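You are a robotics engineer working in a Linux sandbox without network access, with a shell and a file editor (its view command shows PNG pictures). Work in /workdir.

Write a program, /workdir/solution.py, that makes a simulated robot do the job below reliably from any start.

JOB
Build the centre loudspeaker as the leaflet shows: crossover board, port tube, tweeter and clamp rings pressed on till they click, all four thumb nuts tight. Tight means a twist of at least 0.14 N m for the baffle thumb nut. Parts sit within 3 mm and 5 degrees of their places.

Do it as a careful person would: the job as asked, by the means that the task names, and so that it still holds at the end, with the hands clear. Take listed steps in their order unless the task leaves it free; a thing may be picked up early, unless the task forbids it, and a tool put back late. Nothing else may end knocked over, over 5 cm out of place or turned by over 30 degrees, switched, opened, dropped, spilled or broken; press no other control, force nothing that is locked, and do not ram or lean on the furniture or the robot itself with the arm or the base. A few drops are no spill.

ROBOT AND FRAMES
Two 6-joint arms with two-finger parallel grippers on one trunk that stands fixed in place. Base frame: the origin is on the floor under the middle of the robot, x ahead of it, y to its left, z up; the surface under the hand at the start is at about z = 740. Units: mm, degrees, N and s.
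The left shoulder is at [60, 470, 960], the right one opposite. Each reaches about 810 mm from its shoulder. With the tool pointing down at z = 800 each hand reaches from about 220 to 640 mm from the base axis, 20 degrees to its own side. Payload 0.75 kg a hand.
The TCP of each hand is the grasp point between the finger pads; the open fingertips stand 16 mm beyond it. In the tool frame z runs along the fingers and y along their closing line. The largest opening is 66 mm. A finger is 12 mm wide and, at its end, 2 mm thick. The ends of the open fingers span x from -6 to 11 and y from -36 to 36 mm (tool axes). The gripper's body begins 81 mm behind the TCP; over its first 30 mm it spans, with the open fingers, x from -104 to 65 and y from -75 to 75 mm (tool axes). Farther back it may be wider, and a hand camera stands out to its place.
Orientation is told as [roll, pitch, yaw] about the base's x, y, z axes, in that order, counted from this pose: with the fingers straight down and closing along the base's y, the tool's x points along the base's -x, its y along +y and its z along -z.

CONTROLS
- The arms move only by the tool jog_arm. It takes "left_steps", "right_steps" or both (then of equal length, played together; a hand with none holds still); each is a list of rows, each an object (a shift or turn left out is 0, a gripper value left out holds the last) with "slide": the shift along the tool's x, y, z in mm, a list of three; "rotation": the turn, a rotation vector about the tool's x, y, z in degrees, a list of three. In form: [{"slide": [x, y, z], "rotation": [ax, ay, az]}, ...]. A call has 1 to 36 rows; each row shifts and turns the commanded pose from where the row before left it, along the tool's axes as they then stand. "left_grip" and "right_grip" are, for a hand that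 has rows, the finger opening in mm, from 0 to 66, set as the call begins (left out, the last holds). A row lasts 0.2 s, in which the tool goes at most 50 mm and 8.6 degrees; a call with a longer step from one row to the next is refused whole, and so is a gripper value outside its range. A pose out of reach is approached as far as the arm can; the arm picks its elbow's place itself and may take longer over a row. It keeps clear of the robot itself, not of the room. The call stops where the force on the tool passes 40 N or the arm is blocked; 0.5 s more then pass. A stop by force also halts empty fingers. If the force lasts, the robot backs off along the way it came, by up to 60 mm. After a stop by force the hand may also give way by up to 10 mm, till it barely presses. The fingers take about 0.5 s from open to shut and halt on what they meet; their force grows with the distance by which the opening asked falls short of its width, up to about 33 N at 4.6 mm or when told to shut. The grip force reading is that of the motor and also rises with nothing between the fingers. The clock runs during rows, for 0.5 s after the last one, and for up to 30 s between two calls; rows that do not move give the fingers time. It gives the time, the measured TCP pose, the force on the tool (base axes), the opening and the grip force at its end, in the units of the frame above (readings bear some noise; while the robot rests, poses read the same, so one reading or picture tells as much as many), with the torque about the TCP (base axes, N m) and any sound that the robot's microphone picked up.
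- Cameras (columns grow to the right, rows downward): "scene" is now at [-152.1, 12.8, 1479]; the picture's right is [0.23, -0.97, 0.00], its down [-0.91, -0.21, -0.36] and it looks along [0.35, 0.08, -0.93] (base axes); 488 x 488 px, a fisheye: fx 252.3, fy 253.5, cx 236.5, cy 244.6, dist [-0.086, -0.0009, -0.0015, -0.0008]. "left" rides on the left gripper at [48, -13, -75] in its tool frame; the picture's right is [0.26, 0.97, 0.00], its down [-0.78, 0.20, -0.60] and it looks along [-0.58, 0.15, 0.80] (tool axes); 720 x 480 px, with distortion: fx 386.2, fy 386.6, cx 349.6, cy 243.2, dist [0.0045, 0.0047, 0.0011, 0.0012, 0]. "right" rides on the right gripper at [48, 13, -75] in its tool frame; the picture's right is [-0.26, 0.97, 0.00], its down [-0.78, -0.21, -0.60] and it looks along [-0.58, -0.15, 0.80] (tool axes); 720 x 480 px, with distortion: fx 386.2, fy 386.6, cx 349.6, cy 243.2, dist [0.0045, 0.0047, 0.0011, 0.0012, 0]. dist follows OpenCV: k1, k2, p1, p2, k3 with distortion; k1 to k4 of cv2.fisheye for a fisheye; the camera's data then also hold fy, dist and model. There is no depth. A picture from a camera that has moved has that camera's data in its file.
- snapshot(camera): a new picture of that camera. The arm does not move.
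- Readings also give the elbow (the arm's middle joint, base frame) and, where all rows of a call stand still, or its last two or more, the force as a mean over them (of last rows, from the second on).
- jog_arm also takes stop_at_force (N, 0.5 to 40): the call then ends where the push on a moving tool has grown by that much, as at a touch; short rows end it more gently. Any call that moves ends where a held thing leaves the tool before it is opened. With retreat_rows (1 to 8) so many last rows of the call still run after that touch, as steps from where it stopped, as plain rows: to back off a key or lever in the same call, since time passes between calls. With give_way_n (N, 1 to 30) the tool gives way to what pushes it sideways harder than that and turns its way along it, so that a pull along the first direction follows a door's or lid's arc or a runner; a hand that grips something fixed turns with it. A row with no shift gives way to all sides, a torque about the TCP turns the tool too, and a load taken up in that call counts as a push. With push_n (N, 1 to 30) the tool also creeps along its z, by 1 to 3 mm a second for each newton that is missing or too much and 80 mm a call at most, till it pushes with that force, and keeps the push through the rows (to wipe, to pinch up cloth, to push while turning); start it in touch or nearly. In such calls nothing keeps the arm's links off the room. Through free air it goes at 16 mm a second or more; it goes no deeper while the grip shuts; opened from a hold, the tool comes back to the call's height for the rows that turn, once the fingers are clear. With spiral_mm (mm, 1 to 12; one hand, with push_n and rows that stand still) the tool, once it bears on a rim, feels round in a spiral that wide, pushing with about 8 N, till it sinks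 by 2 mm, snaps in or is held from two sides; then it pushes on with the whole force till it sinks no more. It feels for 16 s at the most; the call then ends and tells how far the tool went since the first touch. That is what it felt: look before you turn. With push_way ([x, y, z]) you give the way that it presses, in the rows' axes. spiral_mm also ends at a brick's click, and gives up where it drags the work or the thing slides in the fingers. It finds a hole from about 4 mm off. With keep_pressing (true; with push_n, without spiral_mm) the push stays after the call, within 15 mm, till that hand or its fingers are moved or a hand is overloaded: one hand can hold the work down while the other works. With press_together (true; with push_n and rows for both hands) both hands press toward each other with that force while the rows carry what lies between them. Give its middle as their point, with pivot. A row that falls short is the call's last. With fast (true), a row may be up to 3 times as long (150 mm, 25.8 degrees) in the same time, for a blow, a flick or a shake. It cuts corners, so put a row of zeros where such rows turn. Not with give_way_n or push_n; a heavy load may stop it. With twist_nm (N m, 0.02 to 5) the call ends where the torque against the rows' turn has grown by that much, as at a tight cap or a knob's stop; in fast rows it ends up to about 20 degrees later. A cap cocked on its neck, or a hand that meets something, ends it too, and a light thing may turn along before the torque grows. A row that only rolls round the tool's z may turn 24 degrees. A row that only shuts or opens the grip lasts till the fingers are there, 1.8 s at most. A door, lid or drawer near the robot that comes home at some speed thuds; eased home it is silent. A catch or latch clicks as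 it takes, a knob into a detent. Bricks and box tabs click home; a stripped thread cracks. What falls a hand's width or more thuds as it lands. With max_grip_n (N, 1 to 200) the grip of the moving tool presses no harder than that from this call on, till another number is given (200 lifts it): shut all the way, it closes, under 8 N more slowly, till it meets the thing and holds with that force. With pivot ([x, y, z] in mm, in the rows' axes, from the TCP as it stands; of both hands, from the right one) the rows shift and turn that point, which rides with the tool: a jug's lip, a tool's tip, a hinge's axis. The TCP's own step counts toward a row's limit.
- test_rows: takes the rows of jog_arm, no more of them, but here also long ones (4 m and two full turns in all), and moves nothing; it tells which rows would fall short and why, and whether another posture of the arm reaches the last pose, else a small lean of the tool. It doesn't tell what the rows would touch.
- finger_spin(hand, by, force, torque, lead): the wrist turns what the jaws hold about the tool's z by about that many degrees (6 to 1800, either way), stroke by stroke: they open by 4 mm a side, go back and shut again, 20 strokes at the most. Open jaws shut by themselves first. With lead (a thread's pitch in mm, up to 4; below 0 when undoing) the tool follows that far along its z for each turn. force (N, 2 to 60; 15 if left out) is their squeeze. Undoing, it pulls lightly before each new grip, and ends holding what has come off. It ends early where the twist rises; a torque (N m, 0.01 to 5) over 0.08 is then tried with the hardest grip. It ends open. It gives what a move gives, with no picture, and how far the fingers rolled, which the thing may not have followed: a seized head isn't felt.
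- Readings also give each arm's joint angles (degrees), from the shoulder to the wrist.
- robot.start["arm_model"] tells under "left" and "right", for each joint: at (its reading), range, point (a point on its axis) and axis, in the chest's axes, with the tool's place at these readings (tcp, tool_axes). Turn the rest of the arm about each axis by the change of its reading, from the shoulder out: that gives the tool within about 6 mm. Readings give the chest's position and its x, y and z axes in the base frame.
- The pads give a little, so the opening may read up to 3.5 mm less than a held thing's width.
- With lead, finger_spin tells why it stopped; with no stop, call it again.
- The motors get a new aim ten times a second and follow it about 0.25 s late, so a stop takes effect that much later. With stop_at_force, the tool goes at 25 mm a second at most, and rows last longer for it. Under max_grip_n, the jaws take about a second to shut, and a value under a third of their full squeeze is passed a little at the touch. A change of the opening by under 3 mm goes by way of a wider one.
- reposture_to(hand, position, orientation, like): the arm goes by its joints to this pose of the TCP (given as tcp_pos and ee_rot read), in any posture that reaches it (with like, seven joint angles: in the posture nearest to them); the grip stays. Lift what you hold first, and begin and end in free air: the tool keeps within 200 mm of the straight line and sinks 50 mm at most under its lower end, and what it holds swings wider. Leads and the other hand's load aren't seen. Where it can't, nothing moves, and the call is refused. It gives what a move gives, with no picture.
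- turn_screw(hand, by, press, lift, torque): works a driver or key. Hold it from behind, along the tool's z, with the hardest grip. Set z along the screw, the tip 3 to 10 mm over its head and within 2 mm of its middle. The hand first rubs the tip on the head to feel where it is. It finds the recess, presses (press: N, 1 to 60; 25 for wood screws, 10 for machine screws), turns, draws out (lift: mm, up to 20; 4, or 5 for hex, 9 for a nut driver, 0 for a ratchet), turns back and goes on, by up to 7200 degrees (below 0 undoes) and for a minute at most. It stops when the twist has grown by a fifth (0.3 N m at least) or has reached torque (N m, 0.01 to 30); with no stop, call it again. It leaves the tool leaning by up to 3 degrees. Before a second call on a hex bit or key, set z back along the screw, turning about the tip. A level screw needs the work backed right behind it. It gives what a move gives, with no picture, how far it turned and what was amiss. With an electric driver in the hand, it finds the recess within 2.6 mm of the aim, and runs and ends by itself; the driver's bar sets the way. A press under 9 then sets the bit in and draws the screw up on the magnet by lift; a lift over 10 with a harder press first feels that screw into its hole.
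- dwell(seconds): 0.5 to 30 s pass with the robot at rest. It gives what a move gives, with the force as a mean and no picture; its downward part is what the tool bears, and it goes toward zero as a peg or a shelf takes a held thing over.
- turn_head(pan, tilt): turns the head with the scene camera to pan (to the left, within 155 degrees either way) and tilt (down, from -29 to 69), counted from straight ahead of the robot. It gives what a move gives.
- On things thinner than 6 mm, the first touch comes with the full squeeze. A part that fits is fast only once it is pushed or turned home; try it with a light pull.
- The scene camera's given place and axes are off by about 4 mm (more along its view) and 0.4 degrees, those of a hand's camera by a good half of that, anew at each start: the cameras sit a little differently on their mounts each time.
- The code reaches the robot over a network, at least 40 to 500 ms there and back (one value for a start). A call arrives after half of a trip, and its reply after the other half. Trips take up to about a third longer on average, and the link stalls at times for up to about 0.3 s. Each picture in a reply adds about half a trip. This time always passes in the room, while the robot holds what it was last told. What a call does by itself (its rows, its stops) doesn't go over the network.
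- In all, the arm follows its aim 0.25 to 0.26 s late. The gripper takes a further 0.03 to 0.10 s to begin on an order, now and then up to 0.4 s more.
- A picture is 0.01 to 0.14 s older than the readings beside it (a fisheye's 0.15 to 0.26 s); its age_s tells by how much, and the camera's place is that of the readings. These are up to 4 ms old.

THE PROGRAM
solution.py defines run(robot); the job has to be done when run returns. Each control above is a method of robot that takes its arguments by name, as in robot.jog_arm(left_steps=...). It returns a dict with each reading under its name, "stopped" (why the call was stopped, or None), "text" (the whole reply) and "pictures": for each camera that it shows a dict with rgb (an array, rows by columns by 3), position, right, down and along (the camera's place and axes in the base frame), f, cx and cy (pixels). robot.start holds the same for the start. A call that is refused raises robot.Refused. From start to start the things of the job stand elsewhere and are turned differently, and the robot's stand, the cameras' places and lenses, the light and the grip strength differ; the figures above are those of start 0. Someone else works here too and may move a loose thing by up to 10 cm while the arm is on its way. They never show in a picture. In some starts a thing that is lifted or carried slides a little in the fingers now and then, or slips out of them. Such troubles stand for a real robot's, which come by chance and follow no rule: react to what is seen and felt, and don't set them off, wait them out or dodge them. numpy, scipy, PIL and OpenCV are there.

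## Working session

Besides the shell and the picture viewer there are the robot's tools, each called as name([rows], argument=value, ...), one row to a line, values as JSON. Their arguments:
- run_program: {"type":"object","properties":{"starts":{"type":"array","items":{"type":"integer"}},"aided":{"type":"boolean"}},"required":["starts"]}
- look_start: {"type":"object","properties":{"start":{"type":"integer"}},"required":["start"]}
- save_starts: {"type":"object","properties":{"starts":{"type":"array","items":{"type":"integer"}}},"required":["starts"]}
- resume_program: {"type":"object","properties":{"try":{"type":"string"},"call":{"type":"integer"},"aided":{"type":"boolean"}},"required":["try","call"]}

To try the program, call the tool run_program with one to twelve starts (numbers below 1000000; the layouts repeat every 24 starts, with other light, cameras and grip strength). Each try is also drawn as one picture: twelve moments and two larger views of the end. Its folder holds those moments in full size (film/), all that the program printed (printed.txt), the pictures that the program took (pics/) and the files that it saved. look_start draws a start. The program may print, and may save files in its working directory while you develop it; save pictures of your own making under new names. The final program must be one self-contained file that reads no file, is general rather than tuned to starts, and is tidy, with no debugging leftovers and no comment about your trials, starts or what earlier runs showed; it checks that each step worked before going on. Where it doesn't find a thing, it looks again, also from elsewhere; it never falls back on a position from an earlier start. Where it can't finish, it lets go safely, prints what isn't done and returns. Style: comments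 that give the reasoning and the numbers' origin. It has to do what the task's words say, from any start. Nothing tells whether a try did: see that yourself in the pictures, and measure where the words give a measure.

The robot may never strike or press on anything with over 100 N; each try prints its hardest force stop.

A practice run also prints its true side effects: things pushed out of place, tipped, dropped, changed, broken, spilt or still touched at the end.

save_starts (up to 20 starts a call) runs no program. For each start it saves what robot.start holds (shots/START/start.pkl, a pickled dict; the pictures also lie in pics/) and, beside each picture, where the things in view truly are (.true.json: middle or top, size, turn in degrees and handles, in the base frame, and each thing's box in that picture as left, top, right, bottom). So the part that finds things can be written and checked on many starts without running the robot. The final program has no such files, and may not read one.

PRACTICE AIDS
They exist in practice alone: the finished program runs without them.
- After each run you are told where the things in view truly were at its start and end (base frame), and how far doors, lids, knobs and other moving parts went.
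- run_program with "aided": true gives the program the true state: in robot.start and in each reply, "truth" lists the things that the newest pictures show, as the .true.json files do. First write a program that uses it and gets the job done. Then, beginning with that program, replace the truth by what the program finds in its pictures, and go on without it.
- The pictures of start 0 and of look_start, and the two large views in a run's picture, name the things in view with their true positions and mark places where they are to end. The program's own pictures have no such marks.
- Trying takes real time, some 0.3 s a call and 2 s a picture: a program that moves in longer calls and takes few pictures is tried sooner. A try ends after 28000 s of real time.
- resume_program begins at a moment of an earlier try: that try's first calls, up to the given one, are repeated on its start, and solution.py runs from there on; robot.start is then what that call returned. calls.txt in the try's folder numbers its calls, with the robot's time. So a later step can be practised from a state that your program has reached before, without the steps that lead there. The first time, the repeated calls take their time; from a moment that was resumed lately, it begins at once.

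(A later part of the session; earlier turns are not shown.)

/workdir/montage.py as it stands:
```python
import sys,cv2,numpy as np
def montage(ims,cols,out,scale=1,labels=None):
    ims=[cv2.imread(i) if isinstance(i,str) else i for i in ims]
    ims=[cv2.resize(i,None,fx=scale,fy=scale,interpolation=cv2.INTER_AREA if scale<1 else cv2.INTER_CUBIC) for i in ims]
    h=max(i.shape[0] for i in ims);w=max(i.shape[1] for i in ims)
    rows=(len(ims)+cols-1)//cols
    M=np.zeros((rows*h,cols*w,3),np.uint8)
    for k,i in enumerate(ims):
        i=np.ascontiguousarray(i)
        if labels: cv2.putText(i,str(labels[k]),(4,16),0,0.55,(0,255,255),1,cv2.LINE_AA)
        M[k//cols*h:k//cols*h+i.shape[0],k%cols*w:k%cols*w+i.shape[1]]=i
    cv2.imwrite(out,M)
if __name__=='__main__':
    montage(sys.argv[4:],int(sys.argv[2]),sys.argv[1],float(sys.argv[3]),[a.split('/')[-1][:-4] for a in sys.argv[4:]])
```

```bash
cd /workdir; ls runs/004_start0 runs/004_start0/*/; cut -c1-600 runs/004_start0/printed.txt | head -70; cat runs/004_start0/calls.txt | cut -c1-200 | head
```

```text
runs/004_start0:
calls.txt
film
film.png
log.pkl
pics
printed.txt
solution.py

runs/004_start0/film/:
00_0s.png
01_6s.png
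02_6s.png
03_12s.png
04_12s.png
05_17s.png
06_17s.png
07_23s.png
08_23s.png
09_29s.png
10_29s.png
11_30s.png

runs/004_start0/pics/:
000_left.json
000_left.png
000_right.json
000_right.png
000_scene.json
000_scene.png
002_left.json
002_left.png
004_left.json
004_left.png
007_left.json
007_left.png
009_left.json
009_left.png
011_left.json
011_left.png
014_left.json
014_left.png
016_left.json
016_left.png
018_left.json
018_left.png
020_left.json
020_left.png
023_left.json
023_left.png
025_left.json
025_left.png
028_left.json
028_left.png
030_left.json
030_left.png
032_left.json
032_left.png
035_left.json
035_left.png
['Refused', 'start']
dict_keys(['stopped', 'text', 'time', 'left_tcp_pos', 'left_ee_rot', 'left_force', 'left_moment', 'left_finger_gap', 'left_gripper_force', 'left_joint angles', 'left_elbow', 'right_tcp_pos', 'right_ee_rot', 'right_force', 'right_moment', 'right_finger_gap', 'right_gripper_force', 'right_joint angles', 'right_elbow', 'chest position', 'chest axes', 'head pan, tilt', 'truth', 'pictures', 'arm_model'])
[{'name': 'speaker cabinet', 'centre': [542.0, 114.0, 788.0], 'size': [302.0, 110.0, 96.0], 'yaw': -90.0, 'tilt': 0, 'foot_top_z': [740.0, 836.0]}, {'name': 'window brace', 'centre': [547.0, 380.0, 778.0], 'size': [8.0, 91.0, 64.0], 'yaw': -8.0, 'tilt': 0, 'foot_top_z': [746.0, 810.0]}, {'name': 'front baffle', 'centre': [535.0, 523.0, 762.0], 'size': [290.0, 110.0, 9.0], 'yaw': -8.0, 'tilt': 0, 'foot_top_z': [758.0, 767.0]}, {'name': 'felt pad', 'centre': [417.0, 183.0, 751.0], 'size': [40.0, 88.0, 22.0], 'yaw': 44.0, 'tilt': 0, 'foot_top_z': [740.0, 762.0]}, {'name': 'felt pad', 'centre': [3
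left cmd [ 500.  130. 1000.] err [-3.2 -1.2 -9.3] [0.6 1.1 0.2] F [9.0, -9.6, 1.9] gap 66.0 stop None t 1.7 pics [] real 0.9
time: 1.7
left_tcp_pos: [496.8, 128.8, 990.7]
left_ee_rot: [0.3, -28.8, -14.9]
left_force: [9.0, -9.6, 1.9]
left_moment: [0.16, 0.26, 0.15]
left_finger_gap: 66.0
left_gripper_force: 0.0
left_joint angles: [42.8, 22.9, 0.0, 76.2, -16.1, 56.2, 33.9]
left_elbow: [185.8, 353.1, 1212.1]
right_tcp_pos: [321.0, -150.4, 1039.1]
right_ee_rot: [-0.5, 0.4, 0.1]
right_force: [-0.9, -1.8, -1.0]
right_moment: [0.17, -0.05, 0.03]
right_finger_gap: 66.1
right_gripper_force: 0.0
right_joint angles: [50.8, 10.9, 0.0, 80.0, 0.0, 89.8, 50.6]
right_elbow: [135.6, -379.9, 1243.1]
left joints allow a turn about the tool's z of: [200.0, -140.0]
chest position: [-0.1, -0.2, 959.9]
chest axes: [[1.0, 0.0, 0.0], [0.0, 1.0, 0.0], [0.0, 0.0, 1.0]]
head pan, tilt: [13.1, 68.8]
dict_keys(['stopped', 'text', 'time', 'left_tcp_pos', 'left_ee_rot', 'left_force', 'left_moment', 'left_finger_gap', 'left_gripper_force', 'left_joint angles', 'left_elbow', 'right_tcp_pos', 'right_ee_rot', 'right_force', 'right_moment', 'right_finger_gap', 'right_gripper_force', 'right_joint angles', 'right_elbow', "left joints allow a turn about the tool's z of", 'chest position', 'chest axes', 'head pan, tilt', 'truth', 'pictures'])
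taken
dict_keys(['stopped', 'text', 'taken', 'truth', 'pictures', 'tag'])
[{'name': 'speaker cabinet', 'centre': [542.0, 114.0, 788.0], 'size': [302.0, 110.0, 96.0], 'yaw': -90.0, 'tilt': 0, 'foot_top_z': [740.0, 836.0]}, {'name': 'window brace', 'centre': [547.0, 380.0, 778.0], 'size': [8.0, 91.0, 64.0], 'yaw': -8.0, 'tilt': 0, 'foot_top_z': [746.0, 810.0]}, {'name': 'front baffle', 'centre': [535.0, 523.0, 762.0], 'size': [290.0, 110.0, 9.0], 'yaw': -8.0, 'tilt': 0, 'foot_top_z': [758.0, 767.0]}, {'name': 'felt pad', 'centre': [417.0, 183.0, 751.0], 'size': [40.0, 88.0, 22.0], 'yaw': 44.0, 'tilt': 0, 'foot_top_z': [740.0, 762.0]}, {'name': 'felt pad', 'centre': [3
left cmd [ 720.  260. 1060.] err [-3.6 -1.4  1.5] [-0.5  0.4  0. ] F [-21.4, 7.1, -7.7] gap 66.0 stop None t 4.1 pics [] real 1.0
left cmd [ 720.  170. 1060.] err [-2.7 28.  -2.4] [-0.3  0.7 -0.1] F [-7.6, 3.9, 0.1] gap 66.0 stop None t 5.9 pics [] real 0.7
left cmd [ 720.   80. 1060.] err [ -1.6 115.3 -13.2] [-0.1  1.3  0.1] F [1.2, -1.1, -1.6] gap 66.0 stop None t 7.3 pics [] real 0.5
left cmd [ 720.    0. 1060.] err [ -1.4 192.1 -25.6] [0.4 2.3 0.1] F [1.9, -0.6, -4.5] gap 66.0 stop None t 8.8 pics [] real 0.6
left cmd [690. 260. 980.] err [ -4.  186.9 -22.4] [-0.9  2.2 -0.4] F [18.1, 0.3, -1.4] gap 66.0 stop None t 11.6 pics [] real 1.1
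left cmd [690. 170. 980.] err [ -7.3 189.7 -15.6] [-0.8  2.1  0.1] F [-6.2, 1.2, -2.4] gap 66.0 stop None t 13.3 pics [] real 0.7
left cmd [690.  80. 980.] err [ -7.4 192.3   1.8] [-0.8  0.3  0.1] F [-15.4, 5.2, -1.7] gap 66.0 stop None t 14.9 pics [] real 0.6
left cmd [690.   0. 980.] err [ -6.1 191.9   2.9] [-0.7  0.3 -0. ] F [-16.5, 9.5, -2.7] gap 66.0 stop None t 16.5 pics [] real 0.9
left cmd [560. 200. 950.] err [ -3.4 188.7 -15.6] [-0.7  0.7  0.2] F [17.3, -2.1, -0.5] gap 66.0 stop None t 19.2 pics [] real 1.4
left cmd [560. 100. 950.] err [-4.400e+00  1.895e+02 -1.000e-01] [-0.8 -0.3  0.2] F [-18.4, 7.1, -5.1] gap 66.0 stop None t 21.1 pics [] real 0.7
left cmd [560.  20. 950.] err [ -1.  190.3  -1.2] [-0.5  0.  -0.1] F [-19.8, 10.1, -6.1] gap 66.0 stop None t 22.8 pics [] real 0.6
left cmd [560. 100. 950.] err [ -1.5 186.2 -18.8] [ 0.2  1.8 -0.3] F [22.5, -7.5, 2.6] gap 0.0 stop None t 25.0 pics [] real 0.7
left cmd [560. 100. 950.] err [ -1.9 186.4 -18.1] [ 0.2  1.8 -0.3] F [22.0, -8.2, 1.8] gap 29.9 stop None t 26.6 pics [] real 0.5
left cmd [560. 450. 950.] err [ -3.8 188.8  -4.4] [-0.9 -0.1 -0.2] F [-17.3, -6.3, -4.3] gap 65.9 stop None t 29.4 pics [] real 0.9
1 1.7 s jog_arm
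2 2.0 s snapshot
3 4.1 s jog_arm
4 4.4 s snapshot
5 5.9 s jog_arm
6 6.2 s snapshot
7 7.3 s jog_arm
8 7.6 s snapshot
9 8.8 s jog_arm
10 9.0 s snapshot
```

View /workdir/runs/004_start0/film.png

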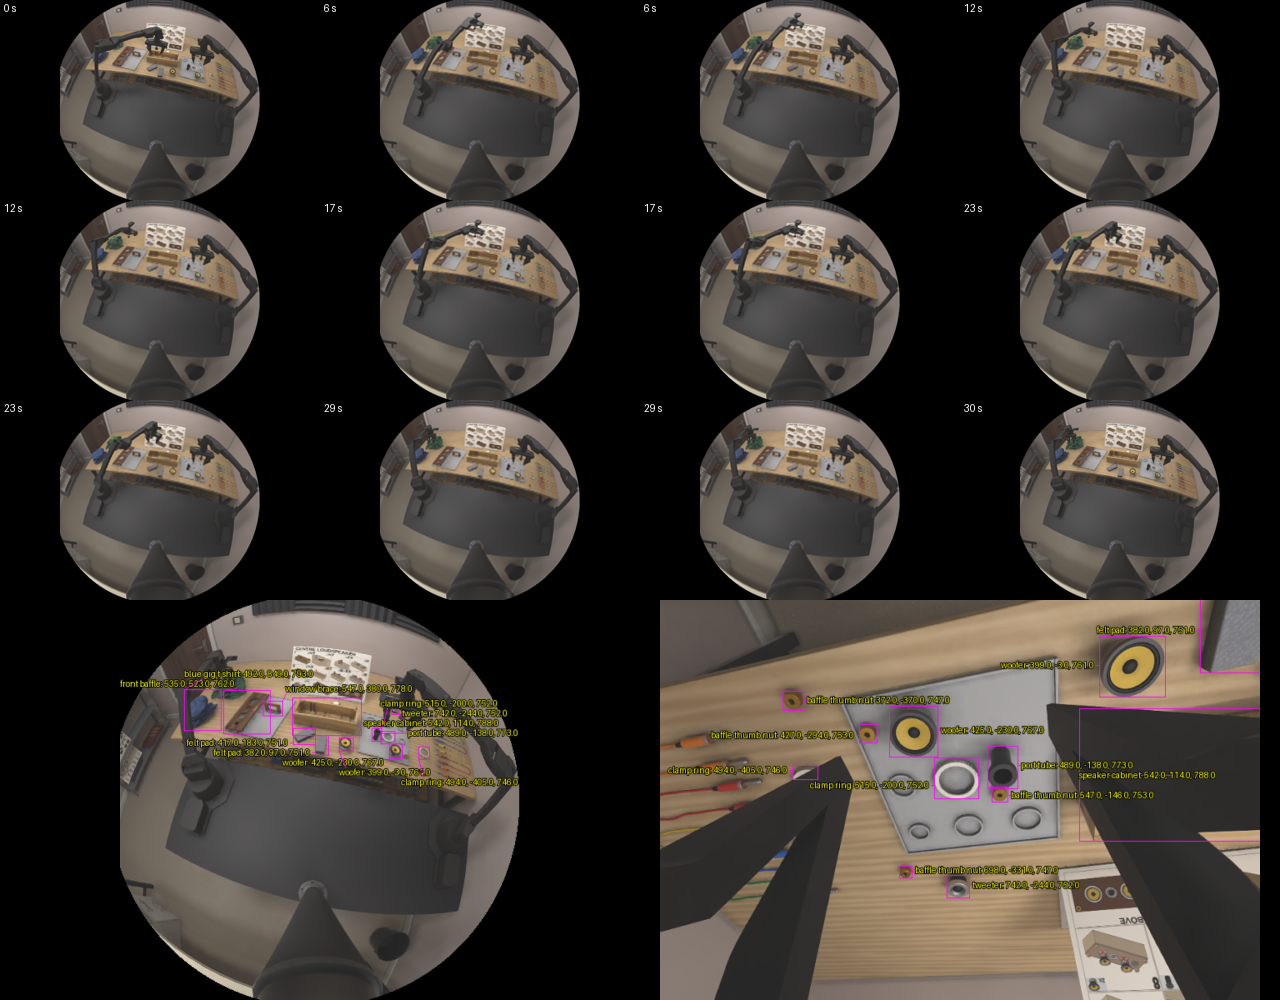

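```bash
cd /workdir; python3 -c "
from montage import *
import glob
fs=sorted(glob.glob('runs/004_start0/pics/*_left.png'))[1:]
fs=[fs[i] for i in (0,1,2,7,8,10,11,12,13)]
montage([cv2.imread(f)[::-1,::-1] for f in fs],3,'tmp/m.png',0.85,[f[-12:] for f in fs])"
```

```text
(no output)
```

View /workdir/tmp/m.png

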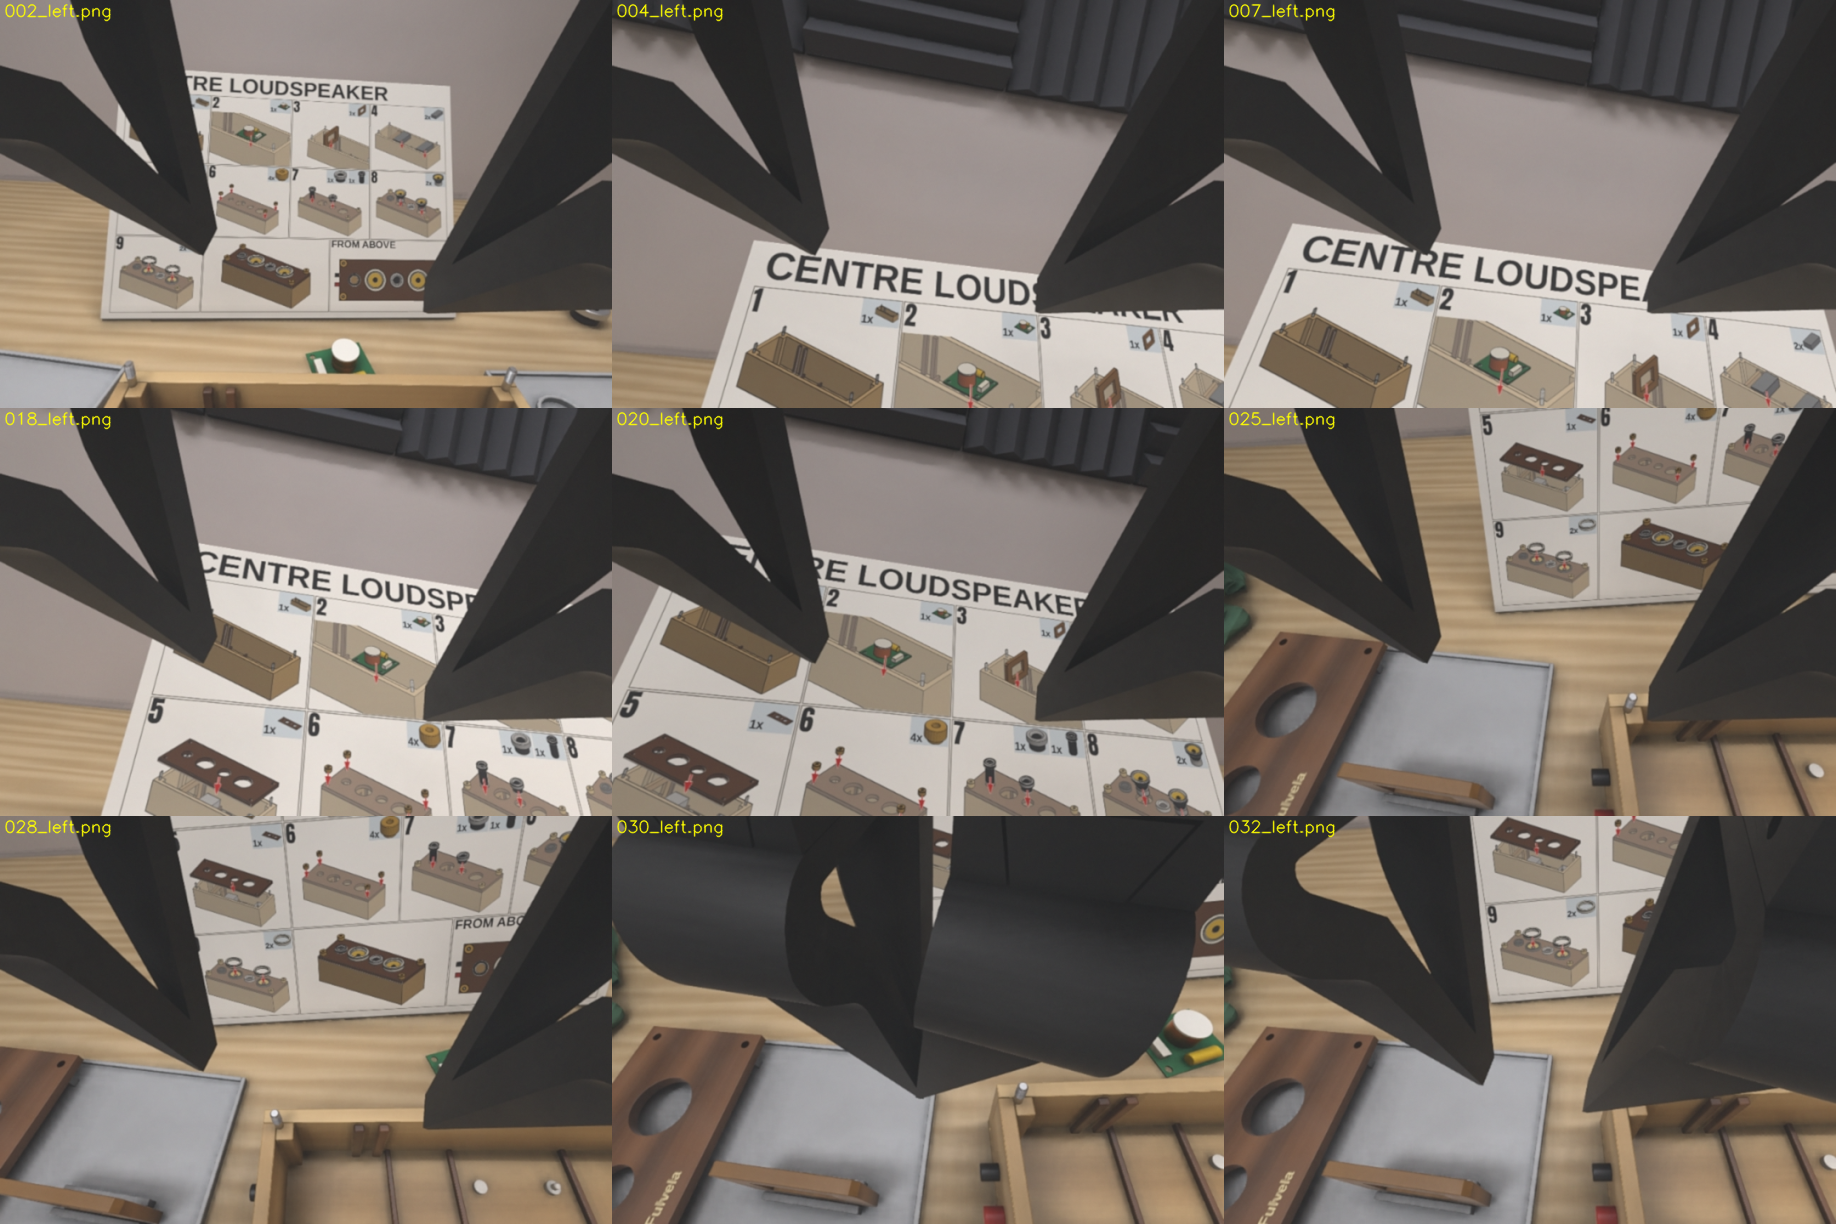

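```bash
cd /workdir; cat > base0.py <<'E'
import numpy as np, time, pickle, json
from scipy.spatial.transform import Rotation as Rot
np.set_printoptions(suppress=True,linewidth=200)
R0=np.diag([-1.,1,-1])
def rpy(r,p,y): return Rot.from_euler('xyz',[r,p,y],degrees=True).as_matrix()@R0
def rx(a): c,s=np.cos(np.radians(a)),np.sin(np.radians(a)); return np.array([[1,0,0],[0,c,-s],[0,s,c]])
def ry(a): c,s=np.cos(np.radians(a)),np.sin(np.radians(a)); return np.array([[c,0,s],[0,1,0],[-s,0,c]])
def rz(a): c,s=np.cos(np.radians(a)),np.sin(np.radians(a)); return np.array([[c,-s,0],[s,c,0],[0,0,1]])
SG={'left':1,'right':-1}
L1=np.hypot(300,59.5);OFF=np.degrees(np.arctan2(59.5,300));L2=300.;L3=199.8
def fk(side,q):
    g=SG[side];sh=np.array([60,470*g,960.])
    A=rz(-g*q[0]);e=sh+A@ry(q[1]+OFF)@[0,0,L1]
    B=A@ry(q[1]+q[2]);w=e+B@[0,0,L2]
    R=B@rz(-g*q[3])@ry(q[4])@rz(-g*q[5])
    return w+R[:,2]*L3,R
def ik(side,p,R):
    g=SG[side];w=np.array(p)-R[:,2]*L3-[60,470*g,960.]
    h=np.degrees(np.arctan2(w[1],w[0]));r=np.hypot(w[0],w[1]);d=np.hypot(r,w[2])
    c=(d*d-L1*L1-L2*L2)/(2*L1*L2)
    if c>1:return None
    b=np.arccos(c);a=np.arctan2(r,w[2])-np.arctan2(L2*np.sin(b),L1+L2*np.cos(b))
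    M=(rz(h)@ry(np.degrees(a+b))).T@R
    q4=np.degrees(np.arctan2(M[1,2],M[0,2]));q5=np.degrees(np.arccos(M[2,2]));q6=np.degrees(np.arctan2(M[2,1],-M[2,0]))
    return np.array([-g*h,np.degrees(a)-OFF,np.degrees(b)+OFF,-g*q4,q5,-g*q6])
def camtool(side):
    g=SG[side]
    C=np.array([[0.26*g,0.97,0],[-0.78,0.205*g,-0.6],[-0.58,0.153*g,0.8]]).T
    u,_,v=np.linalg.svd(C);return np.array([48,-13*g,-75.]),u@v
def view(side,target,R,dist,px=(350,130)):
    c,C=camtool(side);d=np.array([(px[0]-350)/386,(px[1]-243)/386,1]);d/=np.linalg.norm(d)
    return np.array(target)-R@(c+C@d*dist)
LOG=[]
class Arm:
    def __init__(s,robot,side):
        s.r=robot;s.side=side;s.last=robot.start
        s.p,s.R=s.meas()
    def meas(s):
        return np.array(s.last[s.side+'_tcp_pos'],float),rpy(*s.last[s.side+'_ee_rot'])
    def rows(s,p,R,step=45,ang=8,n=None):
        p=np.array(p,float)
        rv=Rot.from_matrix(s.R.T@R).as_rotvec(degrees=True)
        n=n or max(1,int(np.ceil(np.linalg.norm(p-s.p)/step)),int(np.ceil(np.linalg.norm(rv)/ang)))
        out=[];Rc=s.R
        for i in range(n):
            out.append(dict(slide=(Rc.T@(p-s.p)/n).tolist(),rotation=(rv/n).tolist()))
            Rc=Rc@Rot.from_rotvec(rv/n,degrees=True).as_matrix()
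        return out
    def go(s,p,R=None,grip=None,step=45,n=None,wait=0,**kw):
        R=s.R if R is None else R
        q=ik(s.side,p,R)
        if q is None or q[2]<25 or abs(q[5])>172 or q[4]>124: print('unreachable',p,q); return None
        rows=s.rows(p,R,step,n=n)+[{}]*wait
        a={s.side+'_steps':rows}
        if grip is not None:a[s.side+'_grip']=grip
        t=time.time()
        s.last=s.r.jog_arm(**a,**kw)
        s.p=np.array(p,float);s.R=R
        m,Rm=s.meas()
        LOG.append(dict(s.last,cmd=(s.p,s.R),side=s.side))
        print(s.side,'cmd',s.p.round(1),'err',(m-s.p).round(1),Rot.from_matrix(Rm@R.T).as_rotvec(degrees=True).round(1),'q',q.round(1),'dq',(ik(s.side,m,Rm)-q).round(2),'F',s.last[s.side+'_force'],'gap',s.last[s.side+'_finger_gap'],'stop',s.last['stopped'],'t',s.last['time'],'real %.1f'%(time.time()-t))
        return s.last
    def snap(s,tag=''):
        t=time.time()
        r=s.r.snapshot(camera=s.side); r['tag']=tag; r['read']={k:v for k,v in s.last.items() if k!='pictures'}; LOG.append(r); print('snap',tag,'%.1f'%(time.time()-t)); return r
def snap(robot,cam,tag=''):
    r=robot.snapshot(camera=cam); r['tag']=tag; LOG.append(r); return r
def save(name='log.pkl'): pickle.dump(LOG,open(name,'wb'))
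E
python3 -c "
from base0 import *
for s in range(6):
  d=pickle.load(open(f'shots/{s}/start.pkl','rb'))
  for side in SG:
    m=d['arm_model'][side]; q=np.array(m['at'])[[0,1,3,4,5,6]]
    p,R=fk(side,q)
    pic=d['pictures'][side]; Rt=np.array(m['tool_axes']).T
    C=np.array([pic['right'],pic['down'],pic['along']]).T
    print((p-d[side+'_tcp_pos']).round(1),(p-[0,0,960]-m['tcp']).round(1),np.abs(R-Rt).max().round(4),(ik(side,p,R)-q).round(2), (Rt.T@(pic['position']-d[side+'_tcp_pos'])).round(1),Rot.from_matrix(Rt.T@C@camtool(side)[1].T).as_rotvec(degrees=True).round(2),pic['f'],pic['cx'],pic['cy'],pic['dist'])
"
cat base0.py > solution.py; cat >> solution.py <<'E'
def run(robot):
    t0=time.time()
    LOG.append(robot.start)
    T=robot.start['truth']
    def get(n): return [t for t in T if n in t['name']]
    L=Arm(robot,'left');Rr=Arm(robot,'right')
    cab=np.array(get('cabinet')[0]['centre'])
    for z,x in ((940,790),(860,740),(780,690)):
        for dy in (140,45,-50,-140):
            A=L if dy>-100 else Rr
            R=rpy(0,-22,0)@rz(15*SG[A.side])
            if A is Rr: L.go([400,250,1000],rpy(0,0,0))
            if A.go(view(A.side,[x,cab[1]+dy,z],R,190,(350,170)),R,wait=2): A.snap('leaflet')
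            if A is Rr: Rr.go([400,-250,1000],rpy(0,0,0))
    for yaw in (-15,-60,-110,40):
      for dy in (130,40,-50,-130):
        R=rpy(0,0,yaw)
        if L.go(view('left',[cab[0],cab[1]+dy,820],R,150,(350,130)),R,wait=2): L.snap('cab')
    for A,names in ((L,('baffle','brace','pad','board')),(Rr,('woofer','tweeter','tube','ring','nut'))):
      for n in names:
        for t in get(n):
          if n=='baffle' and 'nut' in t['name']: continue
          for yaw,pitch in ((0,0),(60,0),(-50,0),(0,-30)):
            R=rpy(0,pitch,yaw)
            p=view(A.side,t['centre'],R,200 if n=='baffle' else 150,(350,150))
            p[2]=max(p[2],865)
            if A.go(p,R,wait=2): A.snap(n)
      A.go([350,350*SG[A.side],1000],rpy(0,0,0))
    save(); print('real',t0,time.time()-t0)
E
```

```text
[-0.2  0.1 -0. ] [-0.1  0.1 -0. ] 0.0008 [ 0. -0.  0.  0.  0.  0.] [ 47.2 -13.6 -73.9] [0.07 0.06 0.03] 386.2 349.6 243.2 [0.0045 0.0047 0.0011 0.0012 0.    ]
[-0.1  0.1 -0.2] [-0.1 -0.  -0. ] 0.0009 [ 0.  0.  0. -0. -0.  0.] [ 47.7  12.2 -75.5] [-0.    0.07 -0.05] 386.2 349.6 243.2 [0.0045 0.0047 0.0011 0.0012 0.    ]
[-0.1  0.1 -0.2] [-0.1  0.1 -0.1] 0.0009 [ 0.  0.  0.  0. -0.  0.] [ 48.1 -13.5 -74. ] [0.01 0.03 0.04] 386.2 349.6 243.2 [0.0045 0.0047 0.0011 0.0012 0.    ]
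[-0.1 -0.1  0.1] [-0.1 -0.1 -0. ] 0.0009 [-0. -0.  0. -0.  0. -0.] [ 48.1  12.3 -75.9] [-0.06  0.02 -0.02] 386.2 349.6 243.2 [0.0045 0.0047 0.0011 0.0012 0.    ]
[-0.1  0.1  0.1] [-0.1  0.   0. ] 0.0008 [ 0.  0.  0.  0. -0.  0.] [ 48.3 -13.1 -74.1] [ 0.05  0.2  -0.  ] 386.2 349.6 243.2 [0.0045 0.0047 0.0011 0.0012 0.    ]
[-0.  -0.2 -0.1] [-0.1 -0.  -0. ] 0.0008 [0. 0. 0. 0. 0. 0.] [ 47.8  12.5 -75.6] [-0.04  0.21 -0.07] 386.2 349.6 243.2 [0.0045 0.0047 0.0011 0.0012 0.    ]
[-0.1  0.   0.1] [-0.1  0.  -0.1] 0.0009 [ 0.  0. -0.  0.  0.  0.] [ 47.1 -13.1 -74.5] [ 0.06  0.22 -0.02] 386.2 349.6 243.2 [0.0045 0.0047 0.0011 0.0012 0.    ]
[-0.1 -0.1 -0.2] [-0.1  0.  -0.1] 0.0009 [-0.  0.  0. -0. -0. -0.] [ 47.6  12.4 -75.4] [-0.01  0.21 -0.07] 386.2 349.6 243.2 [0.0045 0.0047 0.0011 0.0012 0.    ]
[-0.2 -0.1  0.2] [-0.1  0.   0. ] 0.0008 [ 0.  0. -0.  0.  0. -0.] [ 47.  -12.4 -74.4] [0.06 0.12 0.09] 386.2 349.6 243.2 [0.0045 0.0047 0.0011 0.0012 0.    ]
[-0.2 -0.3 -0.1] [-0.1 -0.1 -0.1] 0.0009 [ 0. -0. -0.  0.  0.  0.] [ 47.6  12.5 -75.6] [-0.02  0.12  0.  ] 386.2 349.6 243.2 [0.0045 0.0047 0.0011 0.0012 0.    ]
[-0.2 -0.1 -0.1] [-0.2  0.1  0. ] 0.0009 [ 0.  0. -0.  0.  0.  0.] [ 48.7 -12.6 -73.7] [0.04 0.11 0.15] 386.2 349.6 243.2 [0.0045 0.0047 0.0011 0.0012 0.    ]
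[-0.3 -0.  -0. ] [-0.2 -0.  -0. ] 0.0009 [ 0.  0.  0. -0.  0.  0.] [ 48.3  12.8 -75.7] [-0.05  0.1   0.06] 386.2 349.6 243.2 [0.0045 0.0047 0.0011 0.0012 0.    ]
```

run_program(starts=[8,15,12], aided=true)

```text
start 8: the program ran to its end; ended at 149 s after 108 calls; force stops 0; side effects: none; picture: runs/005_start8/film.png
truly, at the start (base frame, mm): speaker cabinet middle [450.0, 70.0, 788.0], turned -90.0 degrees; window brace middle [462.0, 330.0, 778.0], turned 0.0 degrees; front baffle middle [430.0, 470.0, 762.0], turned 0.0 degrees; felt pad middle [320.0, 330.0, 757.0], turned 0.0 degrees; felt pad middle [607.0, 148.0, 751.0], turned 126.0 degrees; woofer middle [342.0, 105.0, 761.0], turned -114.0 degrees; woofer middle [612.0, -223.0, 761.0], turned -48.0 degrees; crossover board middle [536.0, 370.0, 757.0], turned -95.0 degrees; tweeter middle [336.0, -262.0, 758.0], turned -176.0 degrees; port tube middle [410.0, -208.0, 773.0], turned -171.0 degrees; clamp ring middle [605.0, -136.0, 746.0], turned 86.0 degrees; clamp ring middle [396.0, -398.0, 746.0], turned -92.0 degrees; baffle thumb nut middle [472.0, -95.0, 750.0], turned -170.0 degrees; baffle thumb nut middle [528.0, -85.0, 747.0], turned 18.0 degrees; baffle thumb nut middle [520.0, -197.0, 753.0], turned -129.0 degrees; speaker driver tray middle [420.0, -240.0, 746.0], turned -90.0 degrees
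truly, at the end (base frame, mm): speaker cabinet middle [484.0, -23.0, 788.0], turned -70.0 degrees; window brace middle [462.0, 330.0, 778.0], turned 0.0 degrees; front baffle middle [430.0, 470.0, 762.0], turned 0.0 degrees; felt pad middle [320.0, 330.0, 757.0], turned 0.0 degrees; felt pad middle [607.0, 148.0, 751.0], turned 126.0 degrees; woofer middle [342.0, 105.0, 761.0], turned -114.0 degrees; woofer middle [612.0, -223.0, 761.0], turned -48.0 degrees; crossover board middle [536.0, 370.0, 757.0], turned -95.0 degrees; tweeter middle [341.0, -308.0, 758.0], turned 174.0 degrees; port tube middle [423.0, -267.0, 773.0], turned 179.0 degrees; clamp ring middle [388.0, -453.0, 746.0], turned -83.0 degrees; baffle thumb nut middle [533.0, -274.0, 753.0], turned -140.0 degrees; speaker driver tray middle [427.0, -302.0, 746.0], turned -100.0 degrees; speaker panel tray middle [430.0, 395.0, 749.0], turned -90.0 degrees; orange plug middle [340.0, -571.0, 746.0], turned -80.0 degrees; red plug middle [374.0, -571.0, 746.0], turned -6.0 degrees
stop None t 121.7 real 1.3
snap ring 0.9
right cmd [462.9 -92.8 865. ] err [ 1.7 -0.5  3. ] [-0.  -0.4 -0.3] q [43.1 46.3 55.2  0.  78.5 43.1] dq [-0.06 -0.18 -0.24 -0.28  0.13  0.29] F [-16.4, -15.9, -1.9] gap 65.9 stop None t 124.4 real 1.3
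snap nut 0.7
right cmd [ 465.5 -101.8  865. ] err [-0.4  2.9 -3.2] [-0.2  0.3 -0.3] q [ 42.2  45.2  57.2   0.   77.6 -17.8] dq [ 0.22  0.91 -1.08  0.1   0.51  0.5 ] F [3.1, 4.5, 0.2] gap 65.9 stop None t 127.2 real 1.1
snap nut 0.7
right cmd [467.8 -86.6 865. ] err [ 1.6 -1.   2.6] [ 0.3 -0.2 -0. ] q [43.2 48.4 51.1  0.  80.4 93.2] dq [-0.22 -0.3   0.06  0.09 -0.07 -0.23] F [-18.0, -16.5, -1.8] gap 65.9 stop None t 131.1 real 1.8
snap nut 0.9
right cmd [432.7 -92.8 865. ] err [  0.4  -0.5 -14.1] [-1.1  0.9 -0.5] q [ 54.1  30.9  88.9 -33.7  46.8  74.7] dq [-0.04  2.05 -0.92  0.16  0.48  0.22] F [9.8, 14.1, -4.0] gap 65.9 stop None t 133.8 real 1.1
snap nut 0.7
unreachable [518.87619183 -82.79630848 865.        ] None
unreachable [521.52964307 -91.7996039  865.        ] [ 39.33289956  68.42125089  12.02420816   0.          99.55454095 -20.66710044]
unreachable [523.8234548  -76.59425184 865.        ] None
right cmd [488.7 -82.8 865. ] err [-2.5  1.1  5. ] [ 0.3 -0.1  0.1] q [ 49.7  38.4  75.2 -29.9  50.   65.8] dq [ 0.26 -0.71  0.3   0.11  0.2   0.08] F [-12.2, -14.1, -0.8] gap 65.9 stop None t 135.4 real 0.8
snap nut 0.7
right cmd [ 510.9 -194.8  865. ] err [-2.3  1.3  5. ] [ 0.3 -0.3  0.1] q [31.4 40.6 65.8  0.  73.7 31.4] dq [ 0.21 -0.91  0.68  0.1  -0.18  0.08] F [-17.0, -9.9, -2.0] gap 65.9 stop None t 137.3 real 1.0
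snap nut 0.7
right cmd [ 513.5 -203.8  865. ] err [0.4 1.6 3.4] [ 0.4 -0.1 -0.4] q [ 30.4  40.1  66.7   0.   73.2 -29.6] dq [ 0.02 -0.2  -0.31  0.29  0.21  0.34] F [2.2, 1.4, 3.1] gap 65.9 stop None t 140.1 real 1.0
snap nut 0.9
right cmd [ 515.8 -188.6  865. ] err [-0.3 -0.1  1.8] [ 0.4  0.  -0.3] q [31.7 42.3 62.6  0.  75.1 81.7] dq [-0.11 -0.31  0.22  0.34 -0.06  0.1 ] F [-4.8, -4.3, 2.1] gap 65.9 stop None t 144.0 real 1.6
snap nut 0.7
right cmd [ 480.7 -194.8  865. ] err [ -1.3  -0.6 -12.3] [-0.7  1.  -0.8] q [ 40.6  24.1 100.9 -33.4  36.2  64.7] dq [ 0.13  1.65 -0.37 -0.17  0.33  1.01] F [11.6, 9.0, -4.3] gap 65.9 stop None t 146.7 real 1.3
snap nut 0.7
right cmd [ 350. -350. 1000.] err [ 0.9  4.9 -8.2] [ 0.2  0.2 -0.2] q [ 22.5  -7.3 109.8   0.   77.4  22.5] dq [ 0.59  0.93  0.6   0.27 -1.43  0.73] F [7.6, 3.9, -0.5] gap 65.9 stop None t 148.7 real 0.8
real 1797953902.3346388 121.85640621185303

start 15: the program ran to its end; ended at 194 s after 118 calls; force stops 0; side effects: none; picture: runs/005_start15/film.png
truly, at the start (base frame, mm): speaker cabinet middle [450.0, 70.0, 788.0], turned -90.0 degrees; window brace middle [449.0, 326.0, 778.0], turned 3.0 degrees; front baffle middle [410.0, 464.0, 762.0], turned 3.0 degrees; felt pad middle [308.0, 319.0, 757.0], turned 3.0 degrees; felt pad middle [382.0, 323.0, 757.0], turned 3.0 degrees; woofer middle [404.0, -147.0, 767.0], turned -138.0 degrees; woofer middle [460.0, -260.0, 767.0], turned 20.0 degrees; crossover board middle [335.0, 162.0, 751.0], turned 70.0 degrees; tweeter middle [330.0, -243.0, 758.0], turned 172.0 degrees; port tube middle [307.0, -427.0, 767.0], turned 77.0 degrees; clamp ring middle [387.0, -448.0, 746.0], turned 78.0 degrees; clamp ring middle [314.0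, 8.0, 746.0], turned 129.0 degrees; baffle thumb nut middle [557.0, -39.0, 747.0], turned 134.0 degrees; baffle thumb nut middle [315.0, 94.0, 747.0], turned -15.0 degrees; speaker driver tray middle [420.0, -240.0, 746.0], turned -90.0 degrees; speaker leaflet middle [742.0, 77.0, 873.0], turned -87.0 degrees
truly, at the end (base frame, mm): speaker cabinet middle [450.0, 70.0, 788.0], turned -90.0 degrees; window brace middle [449.0, 326.0, 778.0], turned 3.0 degrees; front baffle middle [410.0, 464.0, 762.0], turned 3.0 degrees; felt pad middle [308.0, 319.0, 757.0], turned 3.0 degrees; felt pad middle [382.0, 323.0, 757.0], turned 3.0 degrees; woofer middle [404.0, -147.0, 767.0], turned -138.0 degrees; woofer middle [460.0, -260.0, 767.0], turned 20.0 degrees; crossover board middle [335.0, 162.0, 751.0], turned 70.0 degrees; tweeter middle [330.0, -243.0, 758.0], turned 172.0 degrees; port tube middle [307.0, -427.0, 767.0], turned 77.0 degrees; clamp ring middle [387.0, -448.0, 746.0], turned 78.0 degrees; clamp ring middle [314.0, 8.0, 746.0], turned 129.0 degrees; speaker panel tray middle [414.0, 390.0, 749.0], turned -87.0 degrees; speaker driver tray middle [420.0, -240.0, 746.0], turned -90.0 degrees; orange plug middle [340.0, -571.0, 746.0], turned -80.0 degrees; red plug middle [374.0, -571.0, 746.0], turned -6.0 degrees
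4] q [  2.7   5.4 123.5   0.   51.1 -57.3] dq [ 0.06 -0.85  0.9   1.01 -0.31 -0.17] F [-10.9, 0.7, -0.1] gap 66.2 stop None t 162.1 real 1.3
snap ring 1.1
right cmd [ 382.8 -439.6  865. ] err [-2.1  2.3  0. ] [ 0.9 -0.3 -0.2] q [  5.4   5.9 122.8   0.   51.3  55.4] dq [-0.09 -0.5   0.7   1.12 -0.57 -0.6 ] F [-3.9, -0.4, 2.2] gap 66.2 stop None t 166.6 real 2.1
snap ring 0.8
right cmd [ 347.7 -445.8  865. ] err [-0.4  3.7 -1.4] [ 0.5  0.4 -0.5] q [  7.3 -12.3 151.7 -18.9  11.4  24.9] dq [ 0.86  0.39 -0.17 -0.51  0.24  1.95] F [11.7, 1.7, -3.3] gap 66.2 stop None t 169.8 real 1.5
snap ring 0.8
right cmd [304.9  10.2 865. ] err [2.3 0.7 4.8] [-0.2 -0.7 -0.4] q [63.  43.  61.2  0.  75.8 63. ] dq [ 0.08  0.01 -0.96 -0.74  0.81  0.65] F [-10.3, -19.7, -2.7] gap 66.2 stop None t 173.6 real 2.5
snap ring 1.1
right cmd [307.5   1.2 865. ] err [ 2.1  1.7 -7.1] [-0.9 -0.2 -0.5] q [62.3 41.5 64.1  0.  74.4  2.3] dq [ 0.1   1.6  -1.55 -0.58  0.68  0.75] F [6.7, 13.9, 1.4] gap 66.2 stop None t 177.0 real 2.1
snap ring 0.8
right cmd [309.8  16.4 865. ] err [3.1 0.6 2.3] [-0.1 -0.6 -0.1] q [ 62.8  44.9  57.7   0.   77.4 112.8] dq [-0.03  0.21 -0.84 -0.63  0.46  0.2 ] F [-7.8, -16.7, -0.6] gap 66.2 stop None t 181.5 real 2.3
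snap ring 0.9
right cmd [274.7  10.2 865. ] err [  1.8  -0.6 -15.5] [-1.6 -0.2 -0.7] q [ 76.6  35.8  80.  -33.7  61.2  92.4] dq [ 0.    2.42 -1.07 -0.55  0.59  0.75] F [4.1, 18.8, -4.5] gap 66.2 stop None t 184.8 real 1.5
snap ring 1.2
unreachable [547.87619183 -36.79630848 865.        ] None
unreachable [550.52964307 -45.7996039  865.        ] None
unreachable [552.8234548  -30.59425184 865.        ] None
right cmd [517.7 -36.8 865. ] err [-1.4 -0.3  5.3] [ 0.2 -0.3 -0.2] q [ 50.4  50.5  52.4 -26.5  59.8  60.4] dq [ 0.15 -0.8   0.6  -0.26  0.06  0.44] F [-16.0, -19.6, -1.0] gap 66.2 stop None t 187.7 real 1.5
snap nut 0.8
unreachable [305.87619183  96.20369152 865.        ] None
unreachable [308.52964307  87.2003961  865.        ] None
unreachable [310.8234548  102.40574816 865.        ] None
right cmd [275.7  96.2 865. ] err [ 2.  -2.5 -0.2] [-0.1 -0.6 -0.2] q [ 78.4  55.5  42.7 -30.2  77.1  84.1] dq [-0.06 -0.59  1.39 -0.72 -0.63  0.59] F [-5.1, -26.5, -0.7] gap 66.2 stop None t 190.7 real 1.4
snap nut 0.9
right cmd [ 350. -350. 1000.] err [-1.8  3.3 -5.2] [-0.1  0.5 -0.2] q [ 22.5  -7.3 109.8   0.   77.4  22.5] dq [ 0.62  0.47  0.51  0.11 -0.49  0.79] F [2.6, 1.5, -4.9] gap 66.2 stop None t 194.3 real 2.4
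real 1797953901.6128602 148.26330423355103

start 12: the program ran to its end; ended at 235 s after 124 calls; force stops 0; side effects: none; picture: runs/005_start12/film.png
truly, at the start (base frame, mm): speaker cabinet middle [450.0, 20.0, 788.0], turned -90.0 degrees; window brace middle [441.0, 286.0, 778.0], turned -2.0 degrees; front baffle middle [414.0, 427.0, 762.0], turned -2.0 degrees; felt pad middle [326.0, 134.0, 751.0], turned -57.0 degrees; felt pad middle [581.0, 132.0, 751.0], turned -54.0 degrees; woofer middle [295.0, 37.0, 761.0], turned 128.0 degrees; woofer middle [362.0, -374.0, 767.0], turned 121.0 degrees; crossover board middle [509.0, 284.0, 757.0], turned -92.0 degrees; tweeter middle [419.0, -289.0, 758.0], turned 31.0 degrees; port tube middle [343.0, -260.0, 773.0], turned -103.0 degrees; clamp ring middle [614.0, -91.0, 746.0], turned 172.0 degrees; clamp ring middle [507.0, -479.0, 746.0], turned -3.0 degrees; baffle thumb nut middle [552.0, 54.0, 747.0], turned -31.0 degrees; baffle thumb nut middle [595.0, -202.0, 747.0], turned -112.0 degrees; baffle thumb nut middle [575.0, -348.0, 750.0], turned 106.0 degrees; baffle thumb nut middle [279.0, -483.0, 747.0], turned 42.0 degrees
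truly, at the end (base frame, mm): speaker cabinet middle [450.0, 20.0, 788.0], turned -90.0 degrees; window brace middle [441.0, 286.0, 778.0], turned -2.0 degrees; front baffle middle [414.0, 427.0, 762.0], turned -2.0 degrees; felt pad middle [326.0, 134.0, 751.0], turned -57.0 degrees; felt pad middle [581.0, 132.0, 751.0], turned -54.0 degrees; woofer middle [295.0, 37.0, 761.0], turned 128.0 degrees; woofer middle [362.0, -374.0, 767.0], turned 121.0 degrees; crossover board middle [509.0, 284.0, 757.0], turned -92.0 degrees; tweeter middle [419.0, -289.0, 758.0], turned 31.0 degrees; port tube middle [343.0, -260.0, 773.0], turned -103.0 degrees; clamp ring middle [614.0, -91.0, 746.0], turned 172.0 degrees; clamp ring middle [507.0, -479.0, 746.0], turned -3.0 degrees; baffle thumb nut middle [575.0, -348.0, 750.0], turned 106.0 degrees; baffle thumb nut middle [279.0, -483.0, 747.0], turned 42.0 degrees; speaker panel tray middle [412.0, 352.0, 749.0], turned -92.0 degrees; speaker driver tray middle [420.0, -290.0, 746.0], turned -90.0 degrees
  865. ] err [ -3.5  -1.9 -20.8] [-0.8  1.8 -0.2] q [ 26.3  60.   28.7   0.   91.2 -33.7] dq [-0.05  1.79  0.47  0.12 -0.26  0.16] F [26.2, 13.3, -1.4] gap 66.1 stop None t 197.2 real 1.8
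snap nut 0.9
unreachable [ 590.8234548  -193.59425184  865.        ] None
right cmd [ 555.7 -199.8  865. ] err [ -1.6  -2.7 -15.9] [-1.   1.2 -0.2] q [ 34.3  33.2  84.7 -26.2  39.6  51.4] dq [-0.08  1.66 -0.   -0.31 -0.02  0.37] F [14.0, 10.5, -3.9] gap 66.1 stop None t 201.2 real 2.0
snap nut 1.0
right cmd [ 565.9 -345.8  865. ] err [-4.9 -1.   0.2] [ 0.4 -0.2 -0.1] q [13.8 39.  68.7  0.  72.4 13.8] dq [-0.11 -1.26  2.25  0.36 -1.28 -0.13] F [-16.4, -3.2, -0.6] gap 66.1 stop None t 204.2 real 1.3
snap nut 1.4
right cmd [ 568.5 -354.8  865. ] err [-3.9  1.   0.9] [ 0.2  0.2 -0.1] q [ 12.8  39.1  68.5   0.   72.4 -47.2] dq [ 0.1  -0.71  1.11  0.29 -0.25  0.11] F [-15.0, -2.8, -0.1] gap 66.1 stop None t 207.9 real 1.8
snap nut 1.0
right cmd [ 570.8 -339.6  865. ] err [-2.6 -1.2  0.4] [ 0.3 -0.  -0.3] q [14.3 40.4 66.2  0.  73.5 64.3] dq [-0.16 -0.72  1.23  0.28 -0.61  0.06] F [-17.4, -4.6, -0.3] gap 66.1 stop None t 212.9 real 2.5
snap nut 1.1
right cmd [ 535.7 -345.8  865. ] err [ -3.   -0.1 -11.8] [ 0.   1.3 -0.8] q [ 18.3  20.  107.7 -21.7  25.1  35.8] dq [ 0.12  1.32  0.11 -0.17 -0.01  1.19] F [12.3, 3.6, -4.6] gap 66.1 stop None t 216.7 real 2.1
snap nut 1.3
right cmd [ 269.9 -480.8  865. ] err [-3.   4.4 -0.1] [ 0.3 -0.2 -0.2] q [ -2.9 -13.6 145.6   0.   48.   -2.9] dq [ 0.88 -0.73  0.71  0.41 -0.17  0.8 ] F [10.0, 0.0, -4.1] gap 66.1 stop None t 220.2 real 1.5
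snap nut 1.0
right cmd [ 272.5 -489.8  865. ] err [-4.5  3.2 -1.1] [ 0.6 -0.2 -0.5] q [ -5.3 -13.  145.    0.   48.  -65.3] dq [ 0.2  -0.85  1.09  0.79 -0.41  0.16] F [-8.6, 2.2, -1.1] gap 66.1 stop None t 223.9 real 1.9
snap nut 1.0
right cmd [ 274.8 -474.6  865. ] err [-4.6  3.2  0. ] [ 0.5 -0.4 -0.5] q [ -1.2 -12.7 144.7   0.   47.9  48.8] dq [ 0.4  -1.17  1.11  0.63 -0.34  0.48] F [-5.9, -1.7, -1.4] gap 66.1 stop None t 228.9 real 2.3
snap nut 1.2
right cmd [ 239.7 -480.8  865. ] err [ 0.4  4.2 -1.1] [ 1.5  1.5 -3.4] q [ -7.7 -41.7 169.9  10.2  22.4 -16.1] dq [ 3.97  1.35 -0.85 -6.35  0.6  12.99] F [9.6, 0.5, 0.2] gap 66.1 stop None t 232.2 real 1.5
snap nut 1.1
right cmd [ 350. -350. 1000.] err [ 6.6 -8.8 -2.9] [ 0.9  1.1 -3.3] q [ 22.5  -7.3 109.8   0.   77.4  22.5] dq [-2.72  1.08 -0.59  1.29  0.17  0.3 ] F [-8.3, -4.2, -3.9] gap 66.1 stop None t 235.0 real 1.7
real 1797953902.0099747 168.49249744415283
```

```bash
cd /workdir; tail -qn1 runs/00[5-7]*/printed.txt
```

```text
real 1797953902.0099747 168.49249744415283
real 1797953901.6128602 148.26330423355103
real 1797953902.3346388 121.85640621185303
```

```bash
cd /workdir; cat > showlog.py <<'E'
import sys,pickle
from montage import *
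def load(run,tag=None):
    L=pickle.load(open(f'runs/{run}/log.pkl','rb'))
    return [(i,r) for i,r in enumerate(L) if 'tag' in r and (tag is None or r['tag'] in tag.split(','))]
def bgr(r): return list(r['pictures'].values())[0]['rgb'][:,:,::-1]
if __name__=='__main__':
    L=load(sys.argv[1],sys.argv[2])
    montage([bgr(r)[::-1,::-1] for i,r in L],int(sys.argv[3]),'tmp/m.png',float(sys.argv[4]),[i for i,r in L])
E
python3 showlog.py 005_start15 leaflet 3 0.9
```

```text
(no output)
```

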